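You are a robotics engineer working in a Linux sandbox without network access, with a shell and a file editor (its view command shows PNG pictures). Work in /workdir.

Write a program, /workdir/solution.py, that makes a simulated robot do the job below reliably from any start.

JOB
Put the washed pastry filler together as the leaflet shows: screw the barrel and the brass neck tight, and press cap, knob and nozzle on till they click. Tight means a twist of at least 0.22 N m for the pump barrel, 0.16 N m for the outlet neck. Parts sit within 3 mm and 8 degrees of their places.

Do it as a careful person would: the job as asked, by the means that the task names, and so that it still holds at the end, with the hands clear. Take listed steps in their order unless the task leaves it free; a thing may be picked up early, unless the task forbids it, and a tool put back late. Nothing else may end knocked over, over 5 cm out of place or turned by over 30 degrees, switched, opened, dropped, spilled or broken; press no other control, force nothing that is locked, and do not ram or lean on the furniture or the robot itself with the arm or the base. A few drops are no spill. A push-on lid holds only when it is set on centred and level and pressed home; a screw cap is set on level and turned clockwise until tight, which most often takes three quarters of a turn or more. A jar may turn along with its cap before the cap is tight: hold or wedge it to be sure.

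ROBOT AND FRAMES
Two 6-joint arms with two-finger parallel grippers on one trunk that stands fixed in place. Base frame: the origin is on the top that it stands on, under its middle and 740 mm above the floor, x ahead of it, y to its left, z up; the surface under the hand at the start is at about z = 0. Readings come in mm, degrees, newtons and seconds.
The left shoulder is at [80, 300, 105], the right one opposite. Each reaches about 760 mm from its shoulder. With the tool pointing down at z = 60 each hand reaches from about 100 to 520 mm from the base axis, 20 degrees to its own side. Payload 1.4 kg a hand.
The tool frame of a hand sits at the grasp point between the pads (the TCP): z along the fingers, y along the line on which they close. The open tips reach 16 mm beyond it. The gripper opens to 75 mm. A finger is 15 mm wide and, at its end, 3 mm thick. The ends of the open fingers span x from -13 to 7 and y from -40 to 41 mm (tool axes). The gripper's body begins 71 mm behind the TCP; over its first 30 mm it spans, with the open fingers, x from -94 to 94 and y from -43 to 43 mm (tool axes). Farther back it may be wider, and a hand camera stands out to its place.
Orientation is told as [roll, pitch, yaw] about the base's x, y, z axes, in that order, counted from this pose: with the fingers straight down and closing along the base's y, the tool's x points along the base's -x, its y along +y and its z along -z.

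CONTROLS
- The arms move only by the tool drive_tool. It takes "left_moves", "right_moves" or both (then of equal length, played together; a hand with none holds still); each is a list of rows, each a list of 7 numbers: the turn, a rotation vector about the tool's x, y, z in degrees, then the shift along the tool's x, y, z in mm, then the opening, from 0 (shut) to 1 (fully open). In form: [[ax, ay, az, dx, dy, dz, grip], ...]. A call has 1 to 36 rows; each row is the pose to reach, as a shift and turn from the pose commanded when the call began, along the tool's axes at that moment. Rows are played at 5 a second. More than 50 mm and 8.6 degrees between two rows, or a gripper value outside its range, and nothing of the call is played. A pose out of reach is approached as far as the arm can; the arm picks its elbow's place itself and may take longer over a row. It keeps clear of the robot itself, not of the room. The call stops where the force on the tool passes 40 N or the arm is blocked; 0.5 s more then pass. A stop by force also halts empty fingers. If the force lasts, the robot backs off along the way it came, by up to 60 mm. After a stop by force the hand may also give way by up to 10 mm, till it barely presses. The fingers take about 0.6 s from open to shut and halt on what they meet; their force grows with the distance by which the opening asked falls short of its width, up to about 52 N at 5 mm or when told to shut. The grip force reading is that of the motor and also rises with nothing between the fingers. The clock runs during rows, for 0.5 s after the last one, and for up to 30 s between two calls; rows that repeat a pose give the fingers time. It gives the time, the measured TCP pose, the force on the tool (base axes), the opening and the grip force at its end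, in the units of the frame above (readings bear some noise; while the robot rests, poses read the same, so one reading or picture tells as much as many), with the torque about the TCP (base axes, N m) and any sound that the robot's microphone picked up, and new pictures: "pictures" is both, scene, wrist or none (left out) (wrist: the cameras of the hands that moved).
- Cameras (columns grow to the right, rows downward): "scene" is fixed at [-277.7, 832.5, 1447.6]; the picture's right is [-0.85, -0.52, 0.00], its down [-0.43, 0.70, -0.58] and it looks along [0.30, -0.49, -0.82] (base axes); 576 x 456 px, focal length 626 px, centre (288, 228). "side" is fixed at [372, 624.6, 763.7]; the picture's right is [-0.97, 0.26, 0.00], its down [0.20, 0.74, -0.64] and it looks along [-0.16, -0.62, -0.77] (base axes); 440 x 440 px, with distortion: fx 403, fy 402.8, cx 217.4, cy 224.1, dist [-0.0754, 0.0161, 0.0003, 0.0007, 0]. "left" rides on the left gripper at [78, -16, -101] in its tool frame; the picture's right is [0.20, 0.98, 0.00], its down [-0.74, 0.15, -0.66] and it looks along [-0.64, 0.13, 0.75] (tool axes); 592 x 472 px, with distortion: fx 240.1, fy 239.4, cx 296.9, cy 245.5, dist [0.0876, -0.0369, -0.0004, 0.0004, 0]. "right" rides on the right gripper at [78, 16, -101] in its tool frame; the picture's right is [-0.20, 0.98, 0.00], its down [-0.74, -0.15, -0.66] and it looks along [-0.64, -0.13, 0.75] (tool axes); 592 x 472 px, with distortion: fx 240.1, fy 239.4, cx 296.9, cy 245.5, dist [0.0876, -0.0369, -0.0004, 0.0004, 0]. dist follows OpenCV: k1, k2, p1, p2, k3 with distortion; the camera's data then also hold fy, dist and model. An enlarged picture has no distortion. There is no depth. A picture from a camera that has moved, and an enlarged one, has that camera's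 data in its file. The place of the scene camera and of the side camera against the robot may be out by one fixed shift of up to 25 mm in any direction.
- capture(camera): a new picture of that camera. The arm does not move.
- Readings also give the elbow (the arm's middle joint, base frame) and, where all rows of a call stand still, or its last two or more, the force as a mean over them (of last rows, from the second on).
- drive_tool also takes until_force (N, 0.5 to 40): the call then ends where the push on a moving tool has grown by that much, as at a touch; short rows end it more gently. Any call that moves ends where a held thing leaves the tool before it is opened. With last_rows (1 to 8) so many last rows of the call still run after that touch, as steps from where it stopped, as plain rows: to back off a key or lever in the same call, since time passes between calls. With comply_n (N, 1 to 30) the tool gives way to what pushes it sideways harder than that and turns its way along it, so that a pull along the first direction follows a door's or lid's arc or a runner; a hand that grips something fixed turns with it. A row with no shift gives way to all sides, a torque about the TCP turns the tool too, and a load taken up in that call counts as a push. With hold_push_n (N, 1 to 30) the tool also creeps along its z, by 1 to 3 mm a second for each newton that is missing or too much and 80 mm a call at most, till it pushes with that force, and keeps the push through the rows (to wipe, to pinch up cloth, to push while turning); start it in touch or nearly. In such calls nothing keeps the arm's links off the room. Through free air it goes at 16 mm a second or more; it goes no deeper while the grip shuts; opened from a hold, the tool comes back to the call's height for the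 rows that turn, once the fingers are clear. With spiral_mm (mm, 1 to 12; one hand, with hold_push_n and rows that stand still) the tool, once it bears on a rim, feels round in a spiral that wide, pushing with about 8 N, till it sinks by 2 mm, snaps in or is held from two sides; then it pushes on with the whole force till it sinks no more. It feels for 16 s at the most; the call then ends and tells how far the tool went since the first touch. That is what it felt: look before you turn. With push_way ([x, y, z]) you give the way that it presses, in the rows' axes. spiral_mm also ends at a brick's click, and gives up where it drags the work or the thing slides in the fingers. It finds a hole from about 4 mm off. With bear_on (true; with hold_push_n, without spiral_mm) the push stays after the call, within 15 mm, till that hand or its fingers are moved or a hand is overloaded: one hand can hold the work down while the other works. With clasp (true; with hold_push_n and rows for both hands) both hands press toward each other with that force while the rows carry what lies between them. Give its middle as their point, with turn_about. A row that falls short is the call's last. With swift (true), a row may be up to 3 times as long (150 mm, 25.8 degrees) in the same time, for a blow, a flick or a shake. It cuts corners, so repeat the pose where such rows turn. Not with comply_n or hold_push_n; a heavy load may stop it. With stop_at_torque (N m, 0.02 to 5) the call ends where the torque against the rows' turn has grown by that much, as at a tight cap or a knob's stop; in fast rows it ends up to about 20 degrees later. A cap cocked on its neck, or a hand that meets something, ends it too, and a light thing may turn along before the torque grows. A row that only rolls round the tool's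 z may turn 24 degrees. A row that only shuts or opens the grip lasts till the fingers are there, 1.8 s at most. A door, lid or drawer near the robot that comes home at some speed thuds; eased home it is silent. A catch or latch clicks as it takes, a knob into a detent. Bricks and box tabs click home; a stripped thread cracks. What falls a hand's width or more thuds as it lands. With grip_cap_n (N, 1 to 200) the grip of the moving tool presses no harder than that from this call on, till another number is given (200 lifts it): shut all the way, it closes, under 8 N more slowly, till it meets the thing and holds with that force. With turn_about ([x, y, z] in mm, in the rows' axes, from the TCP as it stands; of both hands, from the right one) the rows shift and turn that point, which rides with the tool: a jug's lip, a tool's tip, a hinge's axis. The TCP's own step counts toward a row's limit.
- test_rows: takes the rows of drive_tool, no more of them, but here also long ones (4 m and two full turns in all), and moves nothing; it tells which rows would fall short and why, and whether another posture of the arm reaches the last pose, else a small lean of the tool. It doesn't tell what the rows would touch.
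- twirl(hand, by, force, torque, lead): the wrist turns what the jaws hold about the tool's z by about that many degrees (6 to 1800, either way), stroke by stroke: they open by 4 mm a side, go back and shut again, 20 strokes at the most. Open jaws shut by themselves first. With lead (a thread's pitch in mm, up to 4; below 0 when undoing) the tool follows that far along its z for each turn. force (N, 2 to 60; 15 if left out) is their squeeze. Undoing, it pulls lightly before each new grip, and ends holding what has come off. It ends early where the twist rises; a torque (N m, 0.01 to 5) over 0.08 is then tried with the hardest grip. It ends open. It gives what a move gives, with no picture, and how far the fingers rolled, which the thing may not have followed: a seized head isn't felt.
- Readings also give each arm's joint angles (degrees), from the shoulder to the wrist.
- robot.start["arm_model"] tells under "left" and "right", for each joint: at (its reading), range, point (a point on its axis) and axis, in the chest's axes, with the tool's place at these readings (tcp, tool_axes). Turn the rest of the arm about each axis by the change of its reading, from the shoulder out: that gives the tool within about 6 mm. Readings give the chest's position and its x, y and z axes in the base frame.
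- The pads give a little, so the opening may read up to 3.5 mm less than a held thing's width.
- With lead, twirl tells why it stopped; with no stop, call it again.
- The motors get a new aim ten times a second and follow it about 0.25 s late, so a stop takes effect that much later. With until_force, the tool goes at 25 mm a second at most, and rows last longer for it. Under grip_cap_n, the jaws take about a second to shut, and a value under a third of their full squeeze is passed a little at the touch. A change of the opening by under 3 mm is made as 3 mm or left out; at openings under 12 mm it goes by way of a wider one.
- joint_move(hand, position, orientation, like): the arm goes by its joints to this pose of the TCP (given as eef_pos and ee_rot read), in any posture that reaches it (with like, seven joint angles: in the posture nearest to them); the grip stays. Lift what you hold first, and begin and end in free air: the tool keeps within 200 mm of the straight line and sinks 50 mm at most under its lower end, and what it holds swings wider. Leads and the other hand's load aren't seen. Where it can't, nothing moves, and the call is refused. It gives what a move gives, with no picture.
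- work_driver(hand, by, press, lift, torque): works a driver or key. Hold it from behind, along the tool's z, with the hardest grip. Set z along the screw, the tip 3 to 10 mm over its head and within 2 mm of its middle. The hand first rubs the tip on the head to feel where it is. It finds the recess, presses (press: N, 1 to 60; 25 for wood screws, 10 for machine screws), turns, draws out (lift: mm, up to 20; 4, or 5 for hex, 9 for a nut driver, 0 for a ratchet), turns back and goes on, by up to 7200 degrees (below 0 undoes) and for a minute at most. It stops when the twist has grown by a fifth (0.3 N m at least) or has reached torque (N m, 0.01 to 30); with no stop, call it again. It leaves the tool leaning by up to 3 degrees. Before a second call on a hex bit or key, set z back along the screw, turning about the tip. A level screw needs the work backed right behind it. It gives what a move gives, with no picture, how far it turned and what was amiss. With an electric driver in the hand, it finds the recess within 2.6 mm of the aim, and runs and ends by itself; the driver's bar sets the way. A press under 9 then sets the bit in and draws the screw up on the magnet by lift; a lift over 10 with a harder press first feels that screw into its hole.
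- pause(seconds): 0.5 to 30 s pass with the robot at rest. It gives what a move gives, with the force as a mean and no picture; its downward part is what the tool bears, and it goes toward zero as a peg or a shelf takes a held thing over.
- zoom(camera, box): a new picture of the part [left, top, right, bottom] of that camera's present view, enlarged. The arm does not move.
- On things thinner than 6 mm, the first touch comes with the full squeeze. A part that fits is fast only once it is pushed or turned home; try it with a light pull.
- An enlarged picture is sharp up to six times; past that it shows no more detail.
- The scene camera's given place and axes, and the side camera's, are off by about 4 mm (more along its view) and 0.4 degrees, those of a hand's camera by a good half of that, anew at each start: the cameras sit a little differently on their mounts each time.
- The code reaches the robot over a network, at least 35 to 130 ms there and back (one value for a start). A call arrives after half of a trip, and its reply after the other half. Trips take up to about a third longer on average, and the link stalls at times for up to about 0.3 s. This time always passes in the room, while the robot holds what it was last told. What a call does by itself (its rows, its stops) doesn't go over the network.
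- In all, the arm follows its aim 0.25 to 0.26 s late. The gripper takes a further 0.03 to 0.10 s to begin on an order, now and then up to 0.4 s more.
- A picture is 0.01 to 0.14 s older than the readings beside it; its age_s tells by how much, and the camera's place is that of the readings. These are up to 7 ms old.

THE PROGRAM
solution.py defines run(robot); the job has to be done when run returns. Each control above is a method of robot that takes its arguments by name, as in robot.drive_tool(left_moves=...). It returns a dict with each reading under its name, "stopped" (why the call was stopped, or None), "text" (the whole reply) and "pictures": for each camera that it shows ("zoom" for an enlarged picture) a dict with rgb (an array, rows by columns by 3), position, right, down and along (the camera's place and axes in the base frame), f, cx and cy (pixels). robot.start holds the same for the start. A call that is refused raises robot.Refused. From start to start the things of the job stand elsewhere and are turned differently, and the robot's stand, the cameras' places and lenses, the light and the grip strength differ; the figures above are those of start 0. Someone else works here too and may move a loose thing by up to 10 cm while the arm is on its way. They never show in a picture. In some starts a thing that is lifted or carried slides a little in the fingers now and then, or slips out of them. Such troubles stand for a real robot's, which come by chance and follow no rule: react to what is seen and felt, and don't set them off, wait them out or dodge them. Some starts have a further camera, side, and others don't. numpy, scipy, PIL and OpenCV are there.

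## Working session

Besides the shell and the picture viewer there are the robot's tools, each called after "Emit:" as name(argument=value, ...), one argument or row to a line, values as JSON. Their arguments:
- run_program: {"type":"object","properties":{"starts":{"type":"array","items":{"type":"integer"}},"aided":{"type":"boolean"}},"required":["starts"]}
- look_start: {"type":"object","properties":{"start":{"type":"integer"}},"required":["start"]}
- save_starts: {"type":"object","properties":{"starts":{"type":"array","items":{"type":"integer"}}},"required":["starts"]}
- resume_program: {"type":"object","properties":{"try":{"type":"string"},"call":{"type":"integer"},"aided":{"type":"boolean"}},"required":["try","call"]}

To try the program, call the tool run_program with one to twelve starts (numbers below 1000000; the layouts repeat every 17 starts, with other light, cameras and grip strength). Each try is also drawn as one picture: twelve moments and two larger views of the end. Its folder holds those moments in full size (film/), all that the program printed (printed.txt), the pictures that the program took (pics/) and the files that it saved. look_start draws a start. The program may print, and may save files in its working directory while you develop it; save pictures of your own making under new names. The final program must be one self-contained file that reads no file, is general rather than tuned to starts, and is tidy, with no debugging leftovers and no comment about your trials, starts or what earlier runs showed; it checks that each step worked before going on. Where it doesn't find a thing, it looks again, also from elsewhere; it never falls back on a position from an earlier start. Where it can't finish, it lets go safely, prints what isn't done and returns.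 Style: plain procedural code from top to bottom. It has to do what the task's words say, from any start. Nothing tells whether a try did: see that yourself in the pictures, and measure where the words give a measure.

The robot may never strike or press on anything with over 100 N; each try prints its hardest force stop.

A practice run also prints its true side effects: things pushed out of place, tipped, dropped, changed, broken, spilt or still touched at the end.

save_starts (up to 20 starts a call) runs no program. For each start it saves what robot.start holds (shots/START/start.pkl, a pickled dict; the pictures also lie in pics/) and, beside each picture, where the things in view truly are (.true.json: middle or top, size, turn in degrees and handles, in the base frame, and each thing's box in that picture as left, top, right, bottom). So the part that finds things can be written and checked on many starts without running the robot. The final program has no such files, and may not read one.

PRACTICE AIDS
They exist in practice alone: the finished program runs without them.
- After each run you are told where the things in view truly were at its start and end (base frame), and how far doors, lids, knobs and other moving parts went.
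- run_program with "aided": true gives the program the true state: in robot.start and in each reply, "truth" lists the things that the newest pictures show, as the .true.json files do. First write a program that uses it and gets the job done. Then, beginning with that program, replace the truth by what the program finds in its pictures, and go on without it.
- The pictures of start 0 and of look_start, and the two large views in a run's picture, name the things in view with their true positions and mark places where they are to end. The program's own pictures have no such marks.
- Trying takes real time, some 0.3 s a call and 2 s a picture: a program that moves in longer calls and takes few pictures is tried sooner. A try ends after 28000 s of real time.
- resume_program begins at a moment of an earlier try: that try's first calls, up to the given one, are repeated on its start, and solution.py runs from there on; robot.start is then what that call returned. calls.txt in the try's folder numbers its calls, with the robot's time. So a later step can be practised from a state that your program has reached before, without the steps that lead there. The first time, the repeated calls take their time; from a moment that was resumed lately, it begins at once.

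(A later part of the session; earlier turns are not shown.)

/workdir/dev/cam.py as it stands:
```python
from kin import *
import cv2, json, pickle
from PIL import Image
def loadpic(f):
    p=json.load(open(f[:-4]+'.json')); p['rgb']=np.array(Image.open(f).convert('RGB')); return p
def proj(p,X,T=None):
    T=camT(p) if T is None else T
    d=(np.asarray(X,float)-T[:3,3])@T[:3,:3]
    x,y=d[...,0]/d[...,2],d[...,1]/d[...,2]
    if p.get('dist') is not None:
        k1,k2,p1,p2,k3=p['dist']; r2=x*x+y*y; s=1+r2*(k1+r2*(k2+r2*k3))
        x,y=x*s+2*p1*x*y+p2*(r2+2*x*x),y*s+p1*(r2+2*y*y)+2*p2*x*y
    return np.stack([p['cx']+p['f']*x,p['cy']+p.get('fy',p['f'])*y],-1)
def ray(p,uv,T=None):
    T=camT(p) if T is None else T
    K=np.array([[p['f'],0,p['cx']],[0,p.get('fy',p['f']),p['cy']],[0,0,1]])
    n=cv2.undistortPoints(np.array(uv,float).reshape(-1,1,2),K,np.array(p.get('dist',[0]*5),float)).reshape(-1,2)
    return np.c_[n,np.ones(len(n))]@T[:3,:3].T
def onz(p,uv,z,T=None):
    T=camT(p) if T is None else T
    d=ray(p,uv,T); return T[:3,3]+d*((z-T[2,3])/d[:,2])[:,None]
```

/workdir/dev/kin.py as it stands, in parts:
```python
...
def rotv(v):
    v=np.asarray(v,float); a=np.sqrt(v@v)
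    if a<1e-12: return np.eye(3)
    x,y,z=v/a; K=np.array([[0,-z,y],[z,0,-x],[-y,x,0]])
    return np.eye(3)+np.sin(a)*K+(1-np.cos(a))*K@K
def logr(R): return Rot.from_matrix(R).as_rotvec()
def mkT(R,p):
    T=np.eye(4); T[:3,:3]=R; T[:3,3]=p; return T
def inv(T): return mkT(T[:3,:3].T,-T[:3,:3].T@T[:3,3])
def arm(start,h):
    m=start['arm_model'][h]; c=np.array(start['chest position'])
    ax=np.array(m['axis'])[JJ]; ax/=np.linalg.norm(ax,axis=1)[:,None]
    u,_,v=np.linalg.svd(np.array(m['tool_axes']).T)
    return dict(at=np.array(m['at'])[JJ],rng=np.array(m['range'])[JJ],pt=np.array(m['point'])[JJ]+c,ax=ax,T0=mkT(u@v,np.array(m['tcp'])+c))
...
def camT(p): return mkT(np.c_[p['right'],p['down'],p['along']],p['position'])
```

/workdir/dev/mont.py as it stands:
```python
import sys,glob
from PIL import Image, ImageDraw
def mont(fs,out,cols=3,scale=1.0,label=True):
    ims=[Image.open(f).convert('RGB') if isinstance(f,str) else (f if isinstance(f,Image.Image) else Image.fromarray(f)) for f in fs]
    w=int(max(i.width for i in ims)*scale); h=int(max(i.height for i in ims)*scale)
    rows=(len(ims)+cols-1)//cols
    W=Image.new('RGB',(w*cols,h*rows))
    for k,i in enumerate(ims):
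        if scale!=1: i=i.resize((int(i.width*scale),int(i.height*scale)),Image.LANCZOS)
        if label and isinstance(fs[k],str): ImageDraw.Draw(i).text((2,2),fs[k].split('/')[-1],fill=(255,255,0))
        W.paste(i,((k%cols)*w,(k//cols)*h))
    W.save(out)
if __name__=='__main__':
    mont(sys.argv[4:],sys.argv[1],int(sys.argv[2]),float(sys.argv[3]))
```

```bash
cd /workdir; cat > dev/vis.py <<'EOF'
from cam import *
from scipy.spatial import ConvexHull

def shape(lathes=(), solids=(), rims=()):
    """lathes: (profile, (x, y)); solids: corner points of convex bodies; rims: (x, y, z, r)."""
    out = dict(lathes=[], solids=[], rims=list(rims))
    for prof, at in lathes:
        p = np.array(prof, float)
        d = np.roll(p, -1, 0) - p
        n = np.c_[d[:, 1], -d[:, 0]] / np.linalg.norm(d, axis=1)[:, None]
        out['lathes'].append(dict(p=p, d=d, n=n, at=np.array([*at, 0.0])))
    for pts in solids:
        pts = np.array(pts, float)
        hull = ConvexHull(pts)
        eq = hull.equations
        edges = []
        for i, tri in enumerate(hull.simplices):
            for j in hull.neighbors[i]:
                if j > i and eq[i, :3] @ eq[j, :3] < 0.9995:
                    a, b = pts[np.intersect1d(tri, hull.simplices[j])]
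                    edges.append([a, b, eq[i, :3], eq[j, :3]])
        keep = np.unique(eq.round(5), axis=0)
        out['solids'].append(dict(planes=keep, edges=np.array(edges), pts=pts))
    return out

def box(x0, x1, y0, y1, z0, z1):
    return [(x, y, z) for x in (x0, x1) for y in (y0, y1) for z in (z0, z1)]

def slab(a, b, r, z0, z1):
    t = np.radians([0, 22.5, 45, 67.5, 90])
    return [(sx * (a - r + r * np.cos(k)), sy * (b - r + r * np.sin(k)), z) for sx in (-1, 1) for sy in (-1, 1) for k in t for z in (z0, z1)]

def blocked(model, P, eye):
    D = eye - P
    far = np.linalg.norm(D, axis=1)[:, None]
    D = D / far
    hit = np.zeros(len(P), bool)
    with np.errstate(all='ignore'):
        for L in model['lathes']:
            Q = P - L['at']
            r0, z0, dr = L['p'][:, 0], L['p'][:, 1], L['d'][:, 0]
            dz = np.where(np.abs(L['d'][:, 1]) < 1e-3, 1e-3, L['d'][:, 1])
            A, B, C = [(u[:, :2] * v[:, :2]).sum(1)[:, None] for u, v in ((D, D), (Q, D), (Q, Q))]
            a, b = dz * r0 + dr * (Q[:, 2:] - z0), dr * D[:, 2:]
            qa, qb, qc = dz * dz * A - b * b, dz * dz * B - a * b, dz * dz * C - a * a
            root = np.sqrt(qb * qb - qa * qc)
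            for t in ((-qb + root) / qa, (-qb - root) / qa):
                r = np.sqrt(A * t * t + 2 * B * t + C) - r0
                z = Q[:, 2:] + t * D[:, 2:] - z0
                s = (r * dr + z * dz) / (dr * dr + dz * dz)
                hit |= ((t > 0.05) & (t < far) & (s >= 0) & (s <= 1) & (np.abs(r - s * dr) + np.abs(z - s * dz) < 0.05)).any(1)
        for S in model['solids']:
            num = -(P @ S['planes'][:, :3].T + S['planes'][:, 3])
            den = D @ S['planes'][:, :3].T
            t = num / den
            enter = np.maximum(np.where(den < 0, t, 0).max(1), 0.05)
            leave = np.where(den >= 0, t, np.inf).min(1)
            hit |= enter < np.minimum(leave, far[:, 0])
    return hit

def outline(model, eye, step):
    """Edge points, tangents, outward directions, contour flags that are seen from eye (model frame)."""
    out = []
    def ring(c, r):
        a = np.linspace(0, 2 * np.pi, max(16, int(2 * np.pi * r / step)), endpoint=False)
        e = np.c_[np.cos(a), np.sin(a), 0 * a]
        return c + r * e, np.c_[-e[:, 1], e[:, 0], 0 * a], e
    def line(a, b, n, contour):
        k = max(1, int(round(np.linalg.norm(b - a) / step)))
        s = (np.arange(k)[:, None] + 0.5) / k
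        out.append((a + s * (b - a), np.tile((b - a) / np.linalg.norm(b - a), (k, 1)), np.tile(n, (k, 1)), np.full(k, contour)))
    up = np.array([0, 0, 1.0])
    for L in model['lathes']:
        e = eye - L['at']
        for i, (r, z) in enumerate(L['p']):
            n0, n1 = L['n'][i - 1], L['n'][i]
            if r > 0.1:
                P, Tn, E = ring(L['at'] + z * up, r)
                N0, N1 = n0[0] * E + n0[1] * up, n1[0] * E + n1[1] * up
                f0, f1 = ((eye - P) * N0).sum(1) > 0, ((eye - P) * N1).sum(1) > 0
                ok = (f0 != f1) | (f0 & (n0 @ n1 < 0.85))
                out.append((P[ok], Tn[ok], (N0 + N1)[ok], (f0 != f1)[ok]))
            if n1[0] > 0.05 and r + L['d'][i, 0] / 2 > 0.1:
                c = (n1[0] * r - n1[1] * (e[2] - z)) / (n1[0] * np.hypot(*e[:2]) + 1e-9)
                for sign in (-1, 1) if abs(c) < 1 else ():
                    a = np.arctan2(e[1], e[0]) + sign * np.arccos(c)
                    E = np.array([np.cos(a), np.sin(a), 0])
                    start = L['at'] + r * E + z * up
                    line(start, start + L['d'][i, 0] * E + L['d'][i, 1] * up, n1[0] * E + n1[1] * up, True)
    for S in model['solids']:
        for a, b, n0, n1 in S['edges']:
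            f0, f1 = (eye - a) @ n0 > 0, (eye - a) @ n1 > 0
            if f0 != f1 or (f0 and n0 @ n1 < 0.85):
                line(a, b, n0 + n1, f0 != f1)
    for x, y, z, r in model['rims']:
        P, Tn, E = ring(np.array([x, y, z]), r)
        out.append((P, Tn, up - E, np.ones(len(P), bool)))
    P, Tn, N, contour = [np.concatenate(c) for c in zip(*out)]
    N = N / np.linalg.norm(N, axis=1)[:, None]
    ok = ~blocked(model, P + 0.2 * N, eye)
    return P[ok], Tn[ok], N[ok], contour[ok]

def tf(T, P): return P @ T[:3, :3].T + T[:3, 3]

def prep(p):
    if 'lab' not in p:
        p['lab'] = cv2.GaussianBlur(cv2.cvtColor(p['rgb'].astype(np.float32) / 255, cv2.COLOR_RGB2Lab), (0, 0), 0.7)
    return p['lab']

def search(p, uv, nrm, reach, off=0.5):
    """Offsets and strengths of the three strongest edges along each normal."""
    lab = prep(p)
    s = np.arange(-reach - 2, reach + 2.1, 1.0)
    tan = nrm[:, ::-1] * [-1, 1]
    prof = 0
    for k in (-1.5, 0, 1.5):
        g = (uv[:, None] + s[:, None] * nrm[:, None] + k * tan[:, None] - off).astype(np.float32)
        prof = prof + cv2.remap(lab, g[..., 0], g[..., 1], cv2.INTER_LINEAR, borderMode=cv2.BORDER_REPLICATE) / 3
    g = np.linalg.norm(prof[:, 2:] - prof[:, :-2], axis=2)
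    a, b, c = g[:, :-2], g[:, 1:-1], g[:, 2:]
    peak = np.where((b >= a) & (b > c), b, 0)
    pos = s[2:-2] + 0.5 * (a - c) / np.minimum(a - 2 * b + c, -1e-6)
    k = np.argsort(-peak, axis=1)[:, :3]
    return np.take_along_axis(pos, k, 1), np.take_along_axis(peak, k, 1)

def seen(p, C, model, T, others, px=5):
    eye = tf(inv(T), C[:3, 3])
    P, Tn, N, contour = outline(model, eye, px * np.linalg.norm(eye) / p['f'])
    X = tf(T, P); Xo = tf(T, P + .3 * N); Tn = Tn @ T[:3, :3].T
    d = (X - C[:3, 3]) @ C[:3, :3]
    uv = proj(p, X, C); H, W = p['rgb'].shape[:2]
    ok = (d[:, 2] > 20) & (np.hypot(d[:, 0], d[:, 1]) < 1.6 * d[:, 2]) & (uv[:, 0] > 3) & (uv[:, 0] < W - 3) & (uv[:, 1] > 3) & (uv[:, 1] < H - 3)
    if 'free' in p:
        k = np.clip(uv, 0, [W - 1, H - 1]).astype(int); ok &= p['free'][k[:, 1], k[:, 0]] > 0
    for m, To in others:
        if ok.any(): ok[ok] = ~blocked(m, tf(inv(To), Xo[ok]), tf(inv(To), C[:3, 3]))
    X, Tn, uv = X[ok], Tn[ok], uv[ok]
    t = proj(p, X + .1 * Tn, C) - uv
    t /= np.linalg.norm(t, axis=1)[:, None] + 1e-12
    return P[ok], X, uv, t[:, ::-1] * [-1, 1], contour[ok]

def draw(p, C, items, scale=1, px=3, col=(0,255,0)):
    im = cv2.resize(p['rgb'], None, fx=scale, fy=scale, interpolation=cv2.INTER_CUBIC)
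    for i, (m, T) in enumerate(items):
        P, X, uv, n, c = seen(p, C, m, T, items[:i] + items[i + 1:], px)
        for (u, v), k in zip(uv * scale, c):
            if 0 <= v < im.shape[0] and 0 <= u < im.shape[1]: im[int(v), int(u):int(u) + 2] = col if k else (255, 0, 255)
    return im
def placed(c, yaw): return mkT(rotv([0, 0, np.radians(yaw)]), [c[0], c[1], 0])
EOF
cat > dev/geo.py <<'EOF'
from vis import *
from scipy.optimize import least_squares
def twist(x,c):
    R=rotv(x[3:6]/100); return mkT(R,c-R@c+x[:3])
def fit_geo(make,g0,obs,sched,sig=None,prior=None,free=None):
    """obs: list of (pic, C, T, others); returns geometry and per-obs pose of the thing"""
    g=np.array(g0,float); Ts=[o[2].copy() for o in obs]; sig=np.full(len(g),3.) if sig is None else np.array(sig,float)
    from scipy.spatial import cKDTree
    for reach,s in sched:
        m=make(g); mg=[make(g+.02*np.eye(len(g))[k]) for k in range(len(g))]
        n=len(g)+6*len(obs); H=np.zeros((n,n)); b=np.zeros(n); st=[]
        for i,(p,C,_,others) in enumerate(obs):
            T=Ts[i]; P,X,uv,nr,ct=seen(p,C,m,T,others)
            if len(P)<10: continue
            pos,stg=search(p,uv,nr,reach)
            k=(np.minimum(stg,25)*np.exp(-.5*(pos/(reach*.6))**2)).argmax(1); r=pos[np.arange(len(k)),k]; w=np.clip(stg[np.arange(len(k)),k]/12,0,1)**2/(1+(r/s)**2)**2/s**2
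            J=np.zeros((len(P),n)); eye=tf(inv(T),C[:3,3])
            for k in range(len(g)):
                Q=outline(mg[k],eye,5*np.linalg.norm(eye)/p['f'])[0]; d,j=cKDTree(Q).query(P)
                J[:,k]=np.where(d<.1,((proj(p,tf(T,Q[j]),C)-uv)*nr).sum(1)/.02,0)
            for k in range(6):
                J[:,len(g)+6*i+k]=((proj(p,tf(twist(.02*np.eye(6)[k],T[:3,3]),X),C)-uv)*nr).sum(1)/.02
            H+=J.T@(w[:,None]*J); b+=J.T@(w*r); st.append(np.median(np.abs(r)))
            D=Ts[i]@inv(obs[i][2]); e=np.r_[Ts[i][:3,3]-obs[i][2][:3,3],100*logr(D[:3,:3])]
            ps=np.array(prior if prior is not None else [15,15,15,2,2,2.]); sl=slice(len(g)+6*i,len(g)+6*i+6)
            H[sl,sl]+=np.diag(30/ps**2); b[sl]-=30*e/ps**2
        H[:len(g),:len(g)]+=np.diag(30/sig**2); b[:len(g)]-=30*(g-g0)/sig**2
        x=np.linalg.solve(H+1e-3*np.eye(n),b); g+=x[:len(g)]
        for i in range(len(obs)): Ts[i]=twist(x[len(g)+6*i:len(g)+6*i+6],Ts[i][:3,3])@Ts[i]
    return g,Ts,st
def coarse(p,C,m,T,others,rad=70):
    P,X,uv,nr,ct=seen(p,C,m,T,others); lab=cv2.GaussianBlur(prep(p),(0,0),1.5)
    gx=cv2.Sobel(lab,cv2.CV_32F,1,0)/8; gy=cv2.Sobel(lab,cv2.CV_32F,0,1)/8; H,W=lab.shape[:2]
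    acc=np.zeros((2*rad+1,2*rad+1),np.float32); gx=np.pad(gx,((rad,rad),(rad,rad),(0,0))); gy=np.pad(gy,((rad,rad),(rad,rad),(0,0)))
    for (u,v),n in zip(uv.astype(int),nr):
        acc+=np.minimum(np.linalg.norm(gx[v:v+2*rad+1,u:u+2*rad+1]*n[0]+gy[v:v+2*rad+1,u:u+2*rad+1]*n[1],axis=2),2.5)
    j,i=np.unravel_index(acc.argmax(),acc.shape); z=(T[:3,3]-C[:3,3])@C[:3,2]
    return mkT(np.eye(3),C[:3,:3]@np.array([i-rad,j-rad,0])*z/p['f'])@T
EOF
cat > /tmp/fb.py <<'EOF'
import sys; sys.path.insert(0,'/workdir/dev')
from geo import *
from mont import mont
np.set_printoptions(precision=2,suppress=True,linewidth=170)
def make(g):
    h,a0,a1,b0,b1,i,pu,o,v,ri,rp,ro,L,W,top=g
    return shape(solids=[box(-L,L,-W,W,0,h),box(a0,a1,b0,b1,h,top)],rims=[(i,v,top,ri),(pu,v,top,rp),(o,v,top,ro)])
g0=[10,-106,106,-29,29,-75,11,81,0,12.5,20,12.5,122,60,50]
obs=[]
for s in (6,12,13):
    for cam,t,p in pickle.load(open(f'runs/006_start{s}/log.pkl','rb'))['z']:
        if 'base' in t['name']: obs.append([p,camT(p),placed(t['centre'],t['yaw']),[]])
p=loadpic('runs/002_start1/pics/005_zoom.png'); obs.append([p,camT(p),placed([345,215],-90),[]])
for o in obs: o[2]=coarse(o[0],o[1],make(g0),o[2],[])
g,Ts,st=fit_geo(make,g0,obs,[(12,5)]*3+[(6,2)]*3+[(3,.7)]*4,sig=[3]*12+[.02,.5,.1])
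print(g,np.array(st))
mont([draw(o[0],o[1],[(make(g),T)]) for o,T in zip(obs,Ts)],'/tmp/a.png',3)
EOF
python3 /tmp/fb.py
```

```text
[  13.28 -110.22  107.22  -30.32   29.03  -78.55   10.38   81.52   -0.59   12.35   20.34   12.34  122.     59.15   49.99] [0.13 0.15 0.14 0.24 0.14 0.08 0.09]
```

View /tmp/a.png

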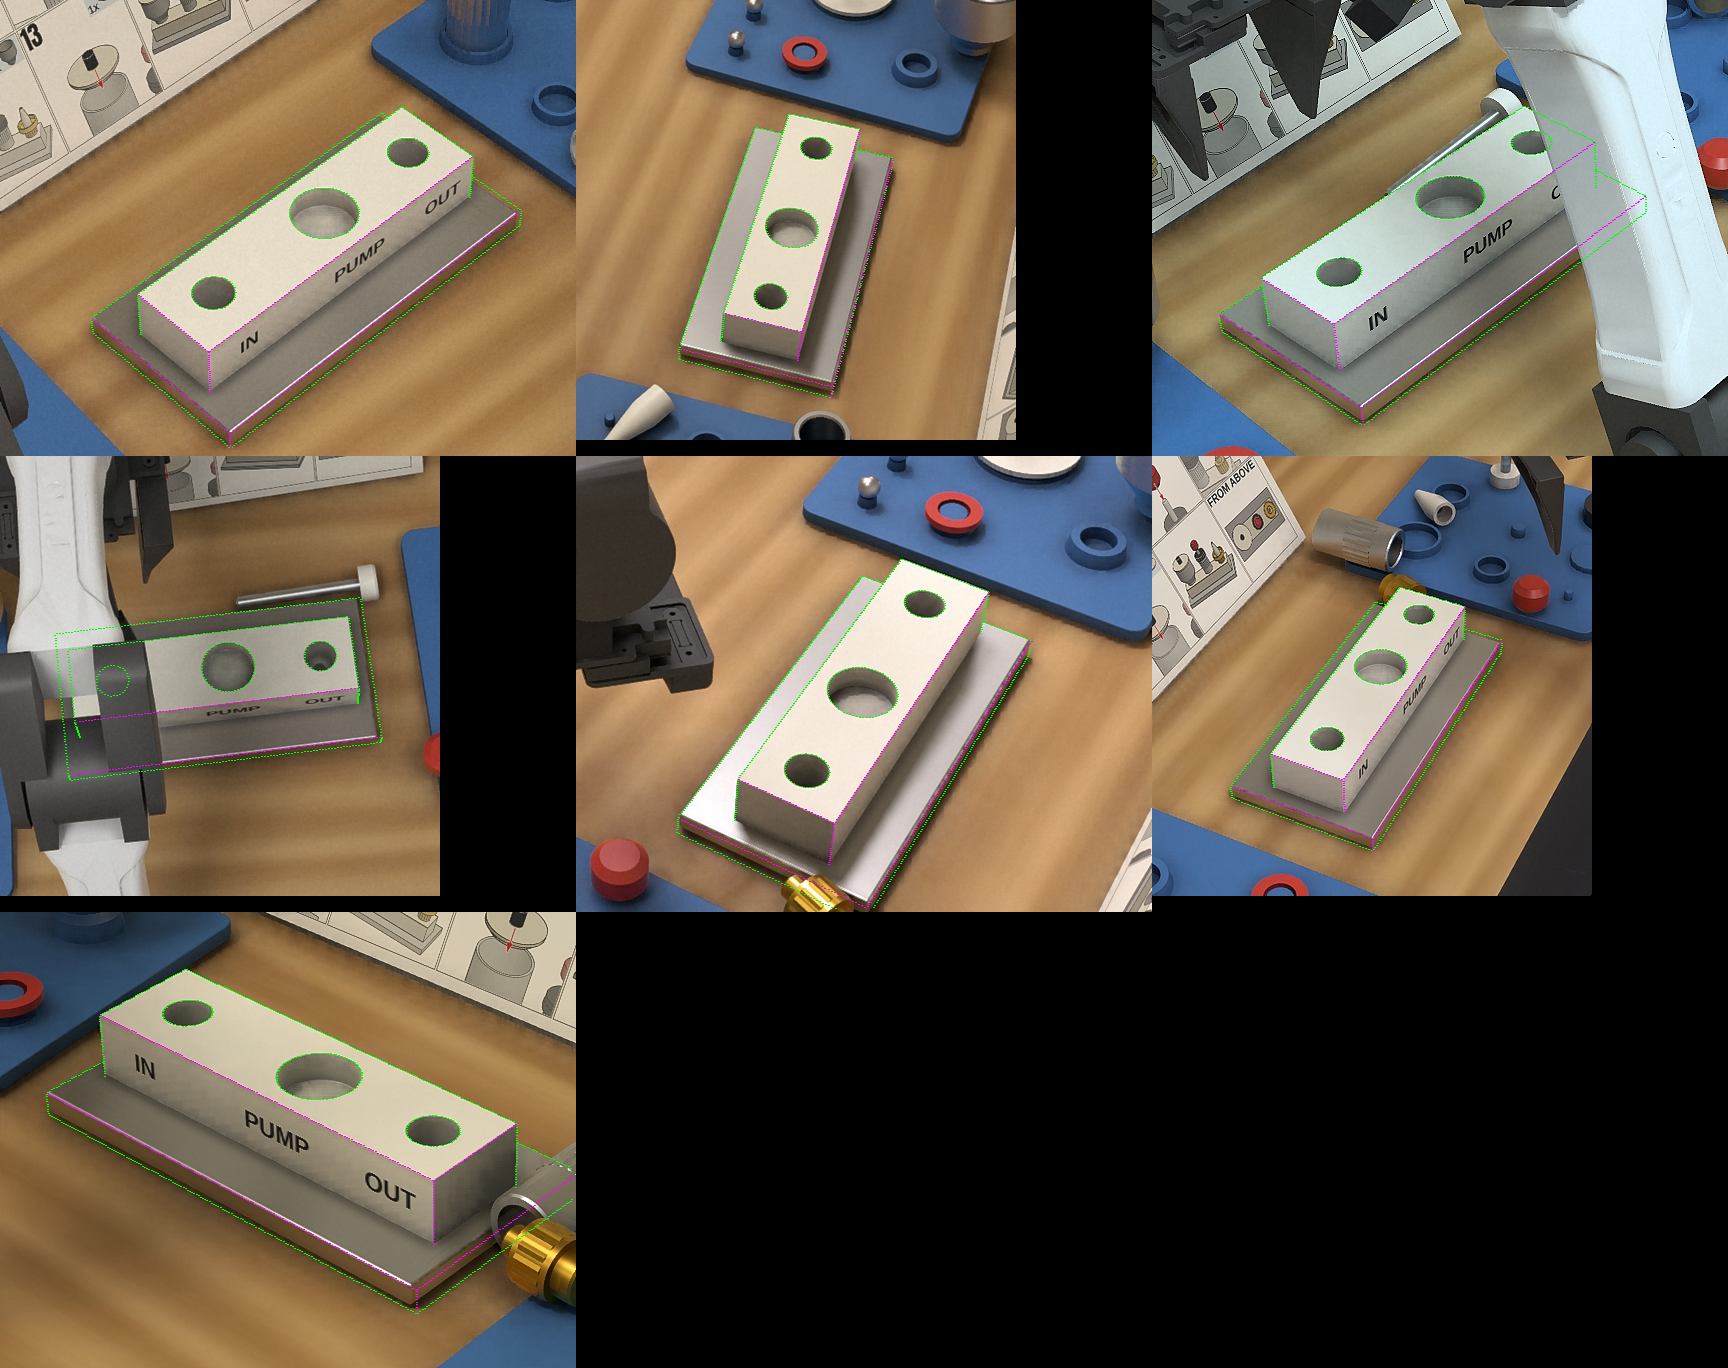

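```bash
cd /workdir; cat > /tmp/fb.py <<'EOF'
import sys; sys.path.insert(0,'/workdir/dev')
from geo import *
from mont import mont
np.set_printoptions(precision=2,suppress=True,linewidth=170)
def make(g):
    h,a0,a1,b0,b1,i,pu,o,v,ri,rp,ro,L,W,top,z0=g
    return shape(solids=[box(-L,L,-W,W,z0+.8,h-.8)+box(-L+.8,L-.8,-W+.8,W-.8,z0,h),box(a0,a1,b0,b1,h,top)],rims=[(i,v,top,ri),(pu,v,top,rp),(o,v,top,ro)])
g0=[12,-110,110,-30,30,-78,12,84,0,12.5,20.5,12.5,122,60,50,0]
obs=[]
for s in (6,12,13):
    for cam,t,p in pickle.load(open(f'runs/006_start{s}/log.pkl','rb'))['z']:
        if 'base' in t['name']: obs.append([p,camT(p),placed(t['centre'],t['yaw']),[]])
p=loadpic('runs/002_start1/pics/005_zoom.png'); obs.append([p,camT(p),placed([345,215],-90),[]])
for o in obs: o[2]=coarse(o[0],o[1],make(g0),o[2],[])
g,Ts,st=fit_geo(make,g0,obs,[(8,4)]*3+[(5,2)]*3+[(3,.7)]*6,sig=[3]*12+[.02,.3,.03,.03],prior=[30,30,30,2,2,2])
print(g,np.array(st))
ims=[draw(o[0],o[1],[(make(g),T)],2)[200:900,100:1100] for o,T in zip(obs,Ts)]
mont([ims[0],ims[6]],'/tmp/a.png',2,.9)
EOF
python3 /tmp/fb.py
```

```text
[  13.99 -110.06  110.08  -30.51   29.44  -78.03   12.06   84.08   -0.5    12.49   20.56   12.46  122.     59.74   50.     -0.  ] [0.14 0.33 0.2  0.41 0.37 0.19 0.18]
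```

View /tmp/a.png

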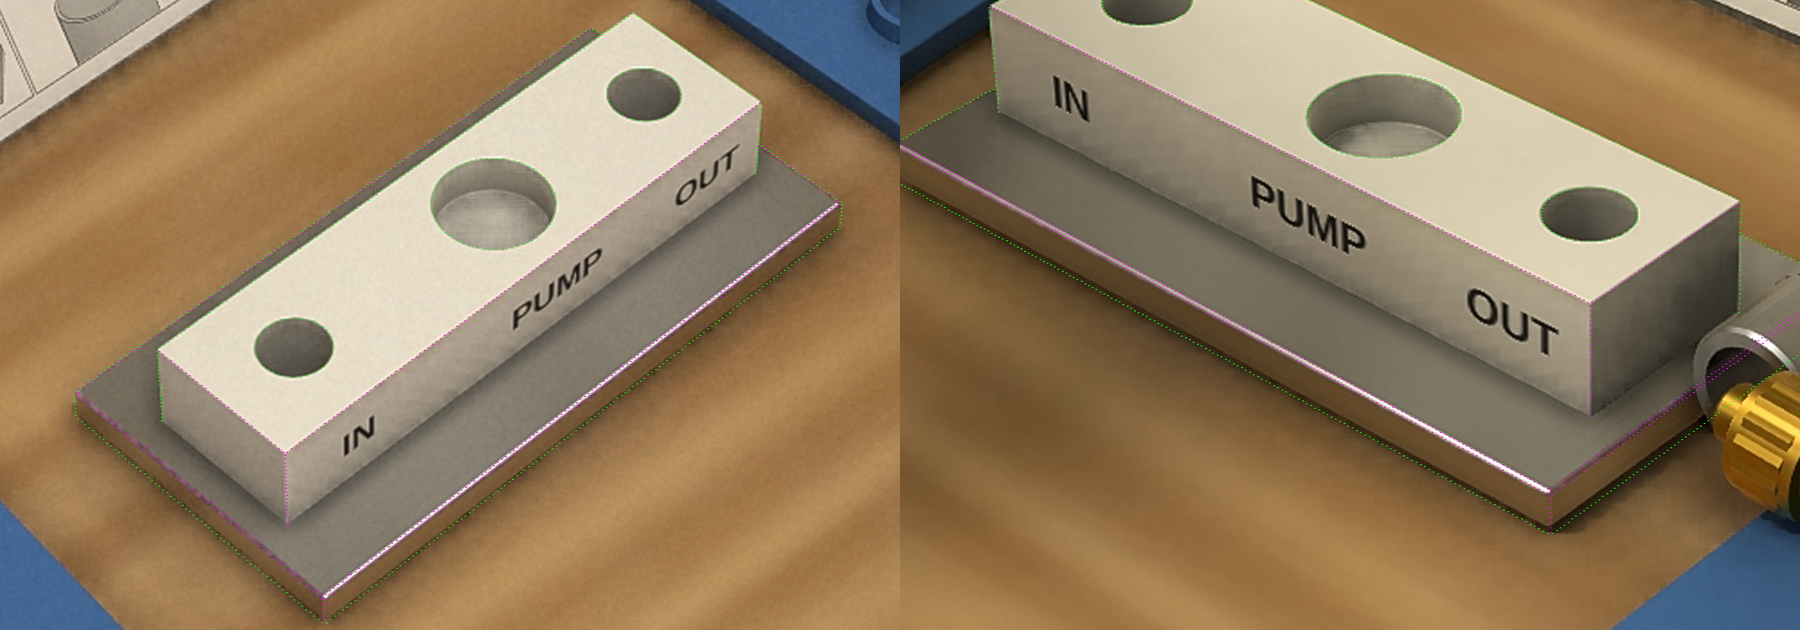

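```bash
cd /workdir
cat > /tmp/rect.py <<'EOF'
import sys; sys.path.insert(0,'/workdir/dev')
from geo import *
from mont import mont
import glob
Z={}
for s in (6,12,13):
    for cam,t,p in pickle.load(open(f'runs/006_start{s}/log.pkl','rb'))['z']: Z.setdefault(t['name'],[]).append((s,cam,t,p))
if __name__=='__main__':
  ims=[]
  for n in ['valve cage','pump barrel','outlet neck','nozzle','plunger knob','hopper','piston']:
    for s,cam,t,p in Z[n]:
        H,W=p['rgb'].shape[:2]; k=int(max(t['size'])*p['f']/np.linalg.norm(np.array(t['centre'])-p['position'])*.5+28)
        k=min(k,H//2)
        ims.append(cv2.putText(cv2.resize(p['rgb'][H//2-k:H//2+k,W//2-k:W//2+k],(250,250),interpolation=cv2.INTER_CUBIC),f'{s}{cam[:2]}',(2,12),0,.5,(255,255,0)))
  mont(ims,'/tmp/a.png',7)
EOF
python3 /tmp/rect.py
```

```text
(no output)
```

View /tmp/a.png

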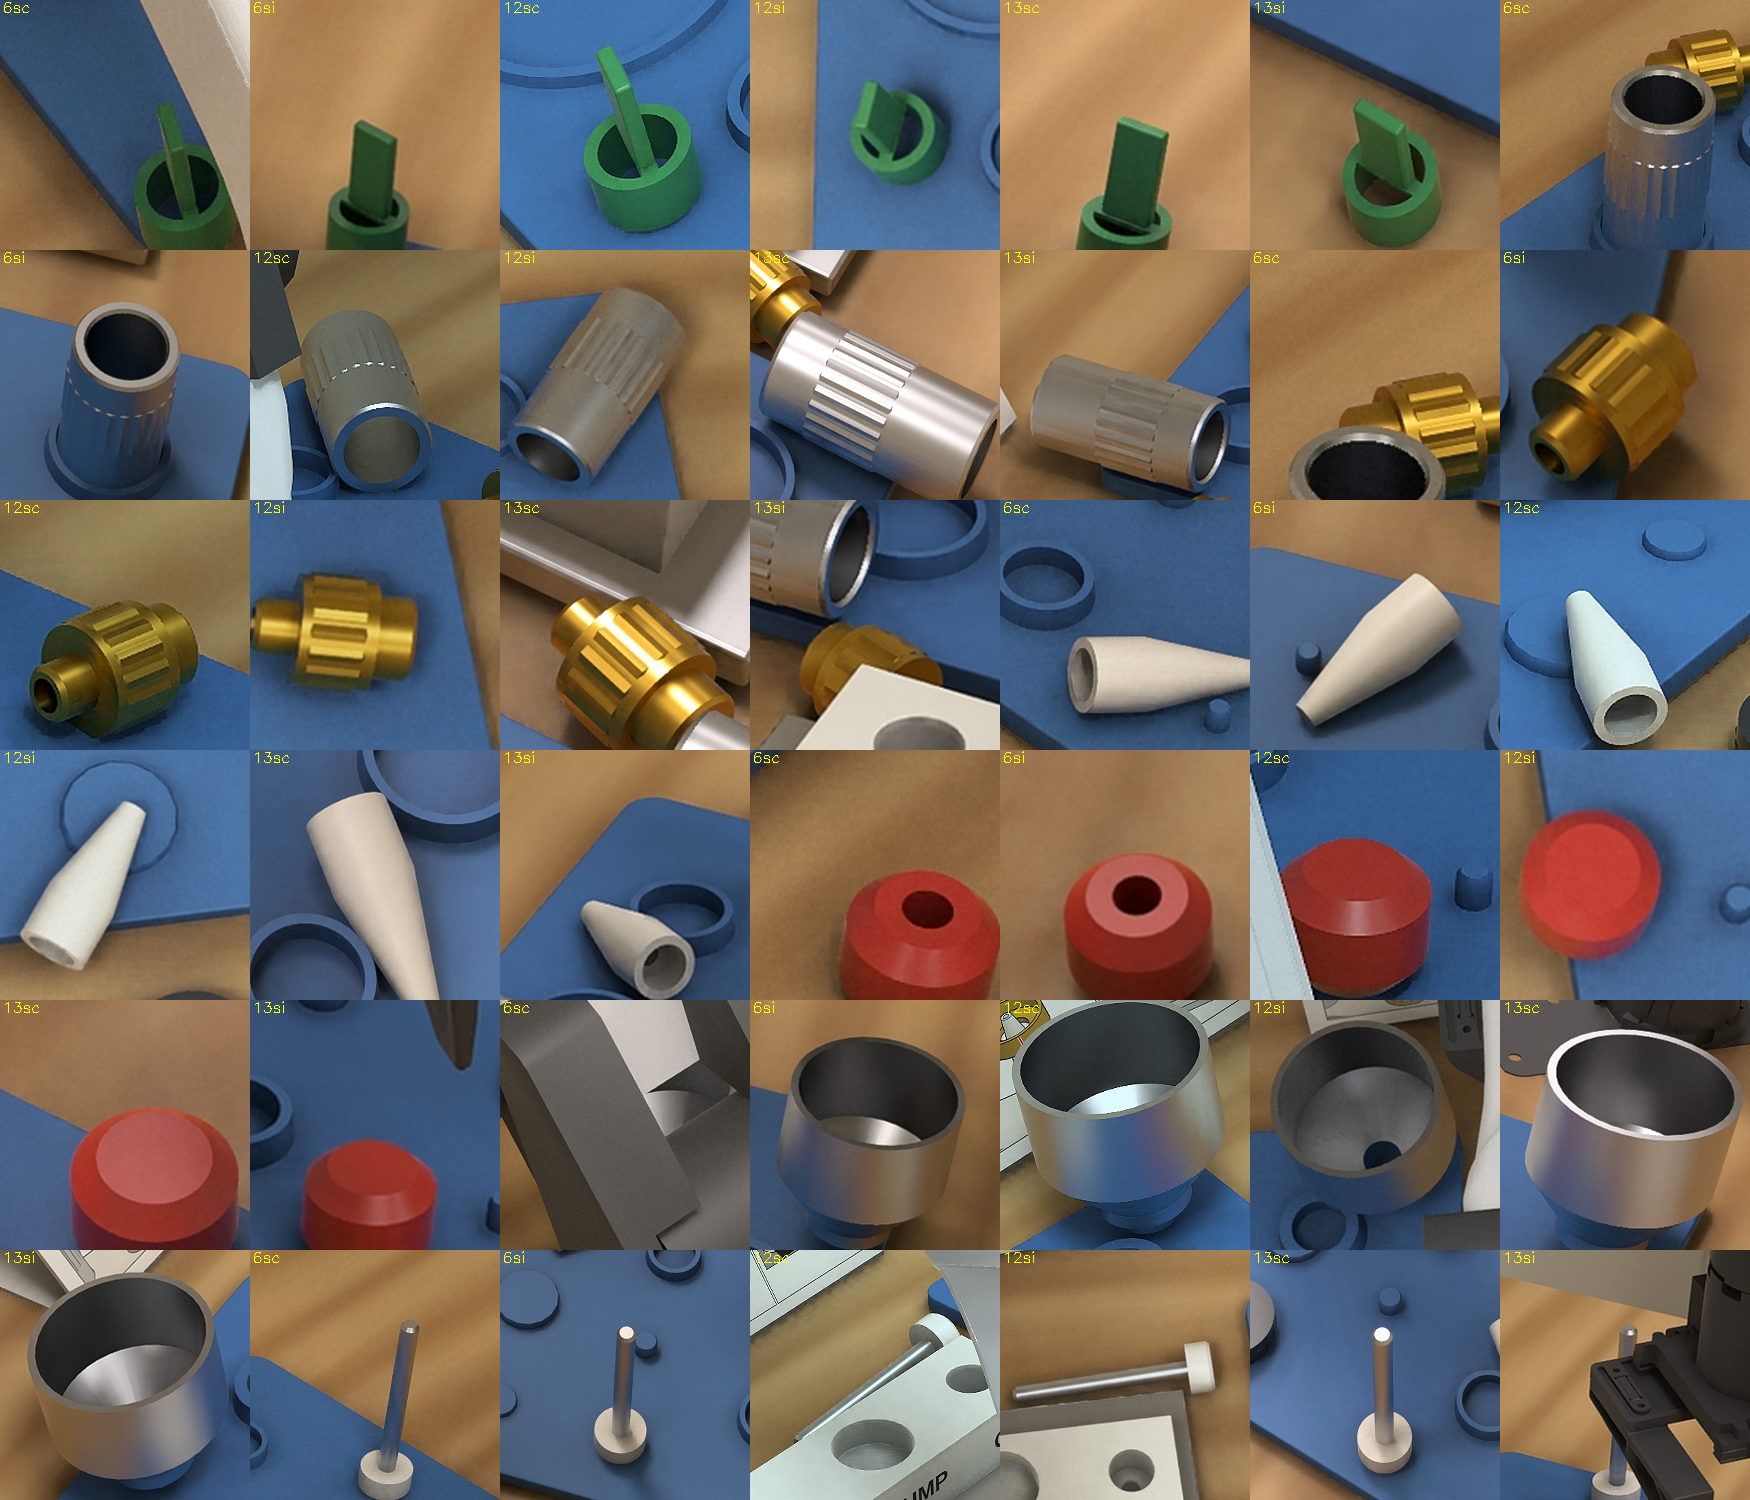

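```bash
cd /workdir; cat > /tmp/fp.py <<'EOF'
import sys; sys.path.insert(0,'/workdir/dev'); sys.path.insert(0,'/tmp')
from rect import *
np.set_printoptions(precision=2,suppress=True,linewidth=170)
BASE=shape(solids=[box(-122,122,-60,60,2.8,13.2)+box(-121.2,121.2,-59.2,59.2,2,14),box(-110,110,-30,30,14,50)],rims=[(-78,0,50,12.5),(12,0,50,20.5),(84,0,50,12.5)])
cor={}
for s,cam,t,p in Z['pastry filler base']:
    T0=placed(t['centre'],t['yaw']); C=camT(p); T=coarse(p,C,BASE,T0,[])
    g,Ts,st=fit_geo(lambda g:BASE,[],[[p,C,T,[]]],[(8,4)]*3+[(5,2)]*3+[(3,.7)]*3,prior=[30,30,30,2,2,2])
    cor[s,cam]=T0@inv(Ts[0])@C
p=loadpic('runs/002_start1/pics/005_zoom.png'); T0=placed([345,215],-90); C=camT(p)
g,Ts,st=fit_geo(lambda g:BASE,[],[[p,C,coarse(p,C,BASE,T0,[]),[]]],[(8,4)]*3+[(5,2)]*3+[(3,.7)]*3,prior=[30,30,30,2,2,2])
pickle.dump(cor,open('/tmp/cor.pkl','wb'))
ims=[]
for n,ks,z in (('hopper board',(2,4),12),('pump board',(0,4),12)):
  for k in ks:
    s,cam,t,p=Z[n][min(k,len(Z[n])-1)]; T=placed(t['centre'],t['yaw'])
    X,Y=np.meshgrid(np.arange(-115,115,.5),np.arange(135,-135,-.5)); uv=proj(p,tf(T,np.stack([X,Y,X*0+17],-1)),cor[s,cam]).astype(np.float32)
    im=cv2.remap(p['rgb'],uv[...,0]-.5,uv[...,1]-.5,cv2.INTER_CUBIC)
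    for a in range(-100,101,20):
        im[::4,int((a+115)*2)]=255; cv2.putText(im,str(a),(int((a+115)*2)-10,10),0,.35,(255,255,0))
    for a in range(-120,121,20):
        im[int((135-a)*2),::4]=255; cv2.putText(im,str(a),(0,int((135-a)*2)),0,.35,(255,255,0))
    ims.append(im)
mont(ims,'/tmp/a.png',4)
EOF
python3 /tmp/fp.py
```

```text
(no output)
```

View /tmp/a.png

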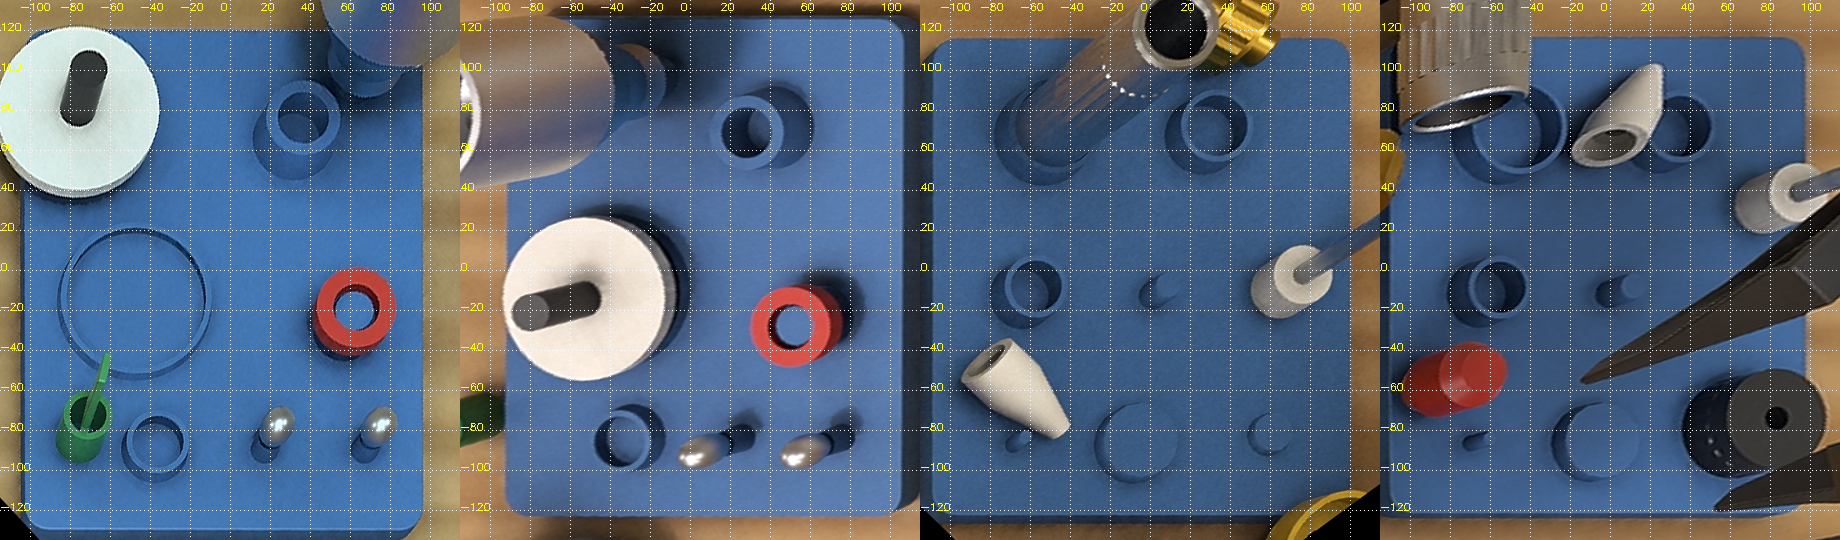

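```bash
cd /workdir; cat > /tmp/fp2.py <<'EOF'
import sys; sys.path.insert(0,'/workdir/dev'); sys.path.insert(0,'/tmp')
from rect import *
np.set_printoptions(precision=2,suppress=True,linewidth=170)
cor=pickle.load(open('/tmp/cor.pkl','rb'))
def ring(x,y,ri,ro,h): return ([(ri,12),(ro,12),(ro,h),(ri,h)],(x,y))
def peg(x,y,r,h): return ([(0,12),(r,12),(r,h),(0,h)],(x,y))
def board(a,b,r,c): return slab(a,b,r,c,12-c)+slab(a-c,b-c,r-c,0,12)
def hb(g): return shape(solids=[board(100,125,g[0],g[1])],lathes=[ring(*g[2:7]),ring(*g[7:12]),ring(*g[12:17]),peg(*g[17:21]),peg(*g[21:25]),peg(*g[25:29])])
def pb(g): return shape(solids=[board(105,120,g[0],g[1])],lathes=[ring(*g[2:7]),ring(*g[7:12]),ring(*g[12:17]),peg(*g[17:21]),peg(*g[21:25]),peg(*g[25:29]),peg(*g[29:33])])
ims=[]
for n,mk,g0 in (('hopper board',hb,[12,1,-35,-85,13,16,17,-45,-15,35,38,15,35,70,13,18,23,20,-85,6,20,70,-85,6,20,60,-25,16,20]),
   ('pump board',pb,[12,1,-50,70,21,25,20,30,70,15.5,19.5,20,-60,-10,13,17,20,5,-10,7,21,-65,-85,4,21,-5,-85,19.5,16,60,-80,10,15])):
    obs=[[p,cor[s,cam],placed(t['centre'],t['yaw']),[]] for s,cam,t,p in Z[n]]
    for o in obs: o[2]=coarse(o[0],o[1],mk(g0),o[2],[],20)
    g,Ts,st=fit_geo(mk,g0,obs,[(6,3)]*3+[(4,1.5)]*3+[(3,.7)]*4,sig=[2,.3]+[2]*(len(g0)-2),prior=[5,5,5,.5,.5,1])
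    print(n,g,np.array(st))
    ims+=[draw(o[0],o[1],[(mk(g),T)],1.5) for o,T in list(zip(obs,Ts))[:5:4]]
mont(ims,'/tmp/a.png',2)
EOF
python3 /tmp/fp2.py
```

```text
hopper board [ 11.92   0.21 -35.02 -84.82  12.76  15.45  17.17 -45.3  -13.74  35.94  36.79  15.62  35.02  70.43  12.53  18.26  23.09  20.28 -84.82   5.98  19.88  70.09 -84.84   6.3
  20.15  59.83 -24.99  15.99  20.31] [0.46 0.37 0.5  0.66 0.45 0.28]
pump board [ 11.83   1.27 -50.3   70.08  20.81  24.14  19.35  30.16  70.13  15.01  18.15  19.12 -60.06  -9.99  12.61  15.77  19.13   4.83 -10.06   6.96  21.08 -65.08 -85.08   4.01
  20.84  -4.99 -85.25  18.41  15.86  60.07 -80.02  10.06  14.99] [0.31 0.26 0.38]
```

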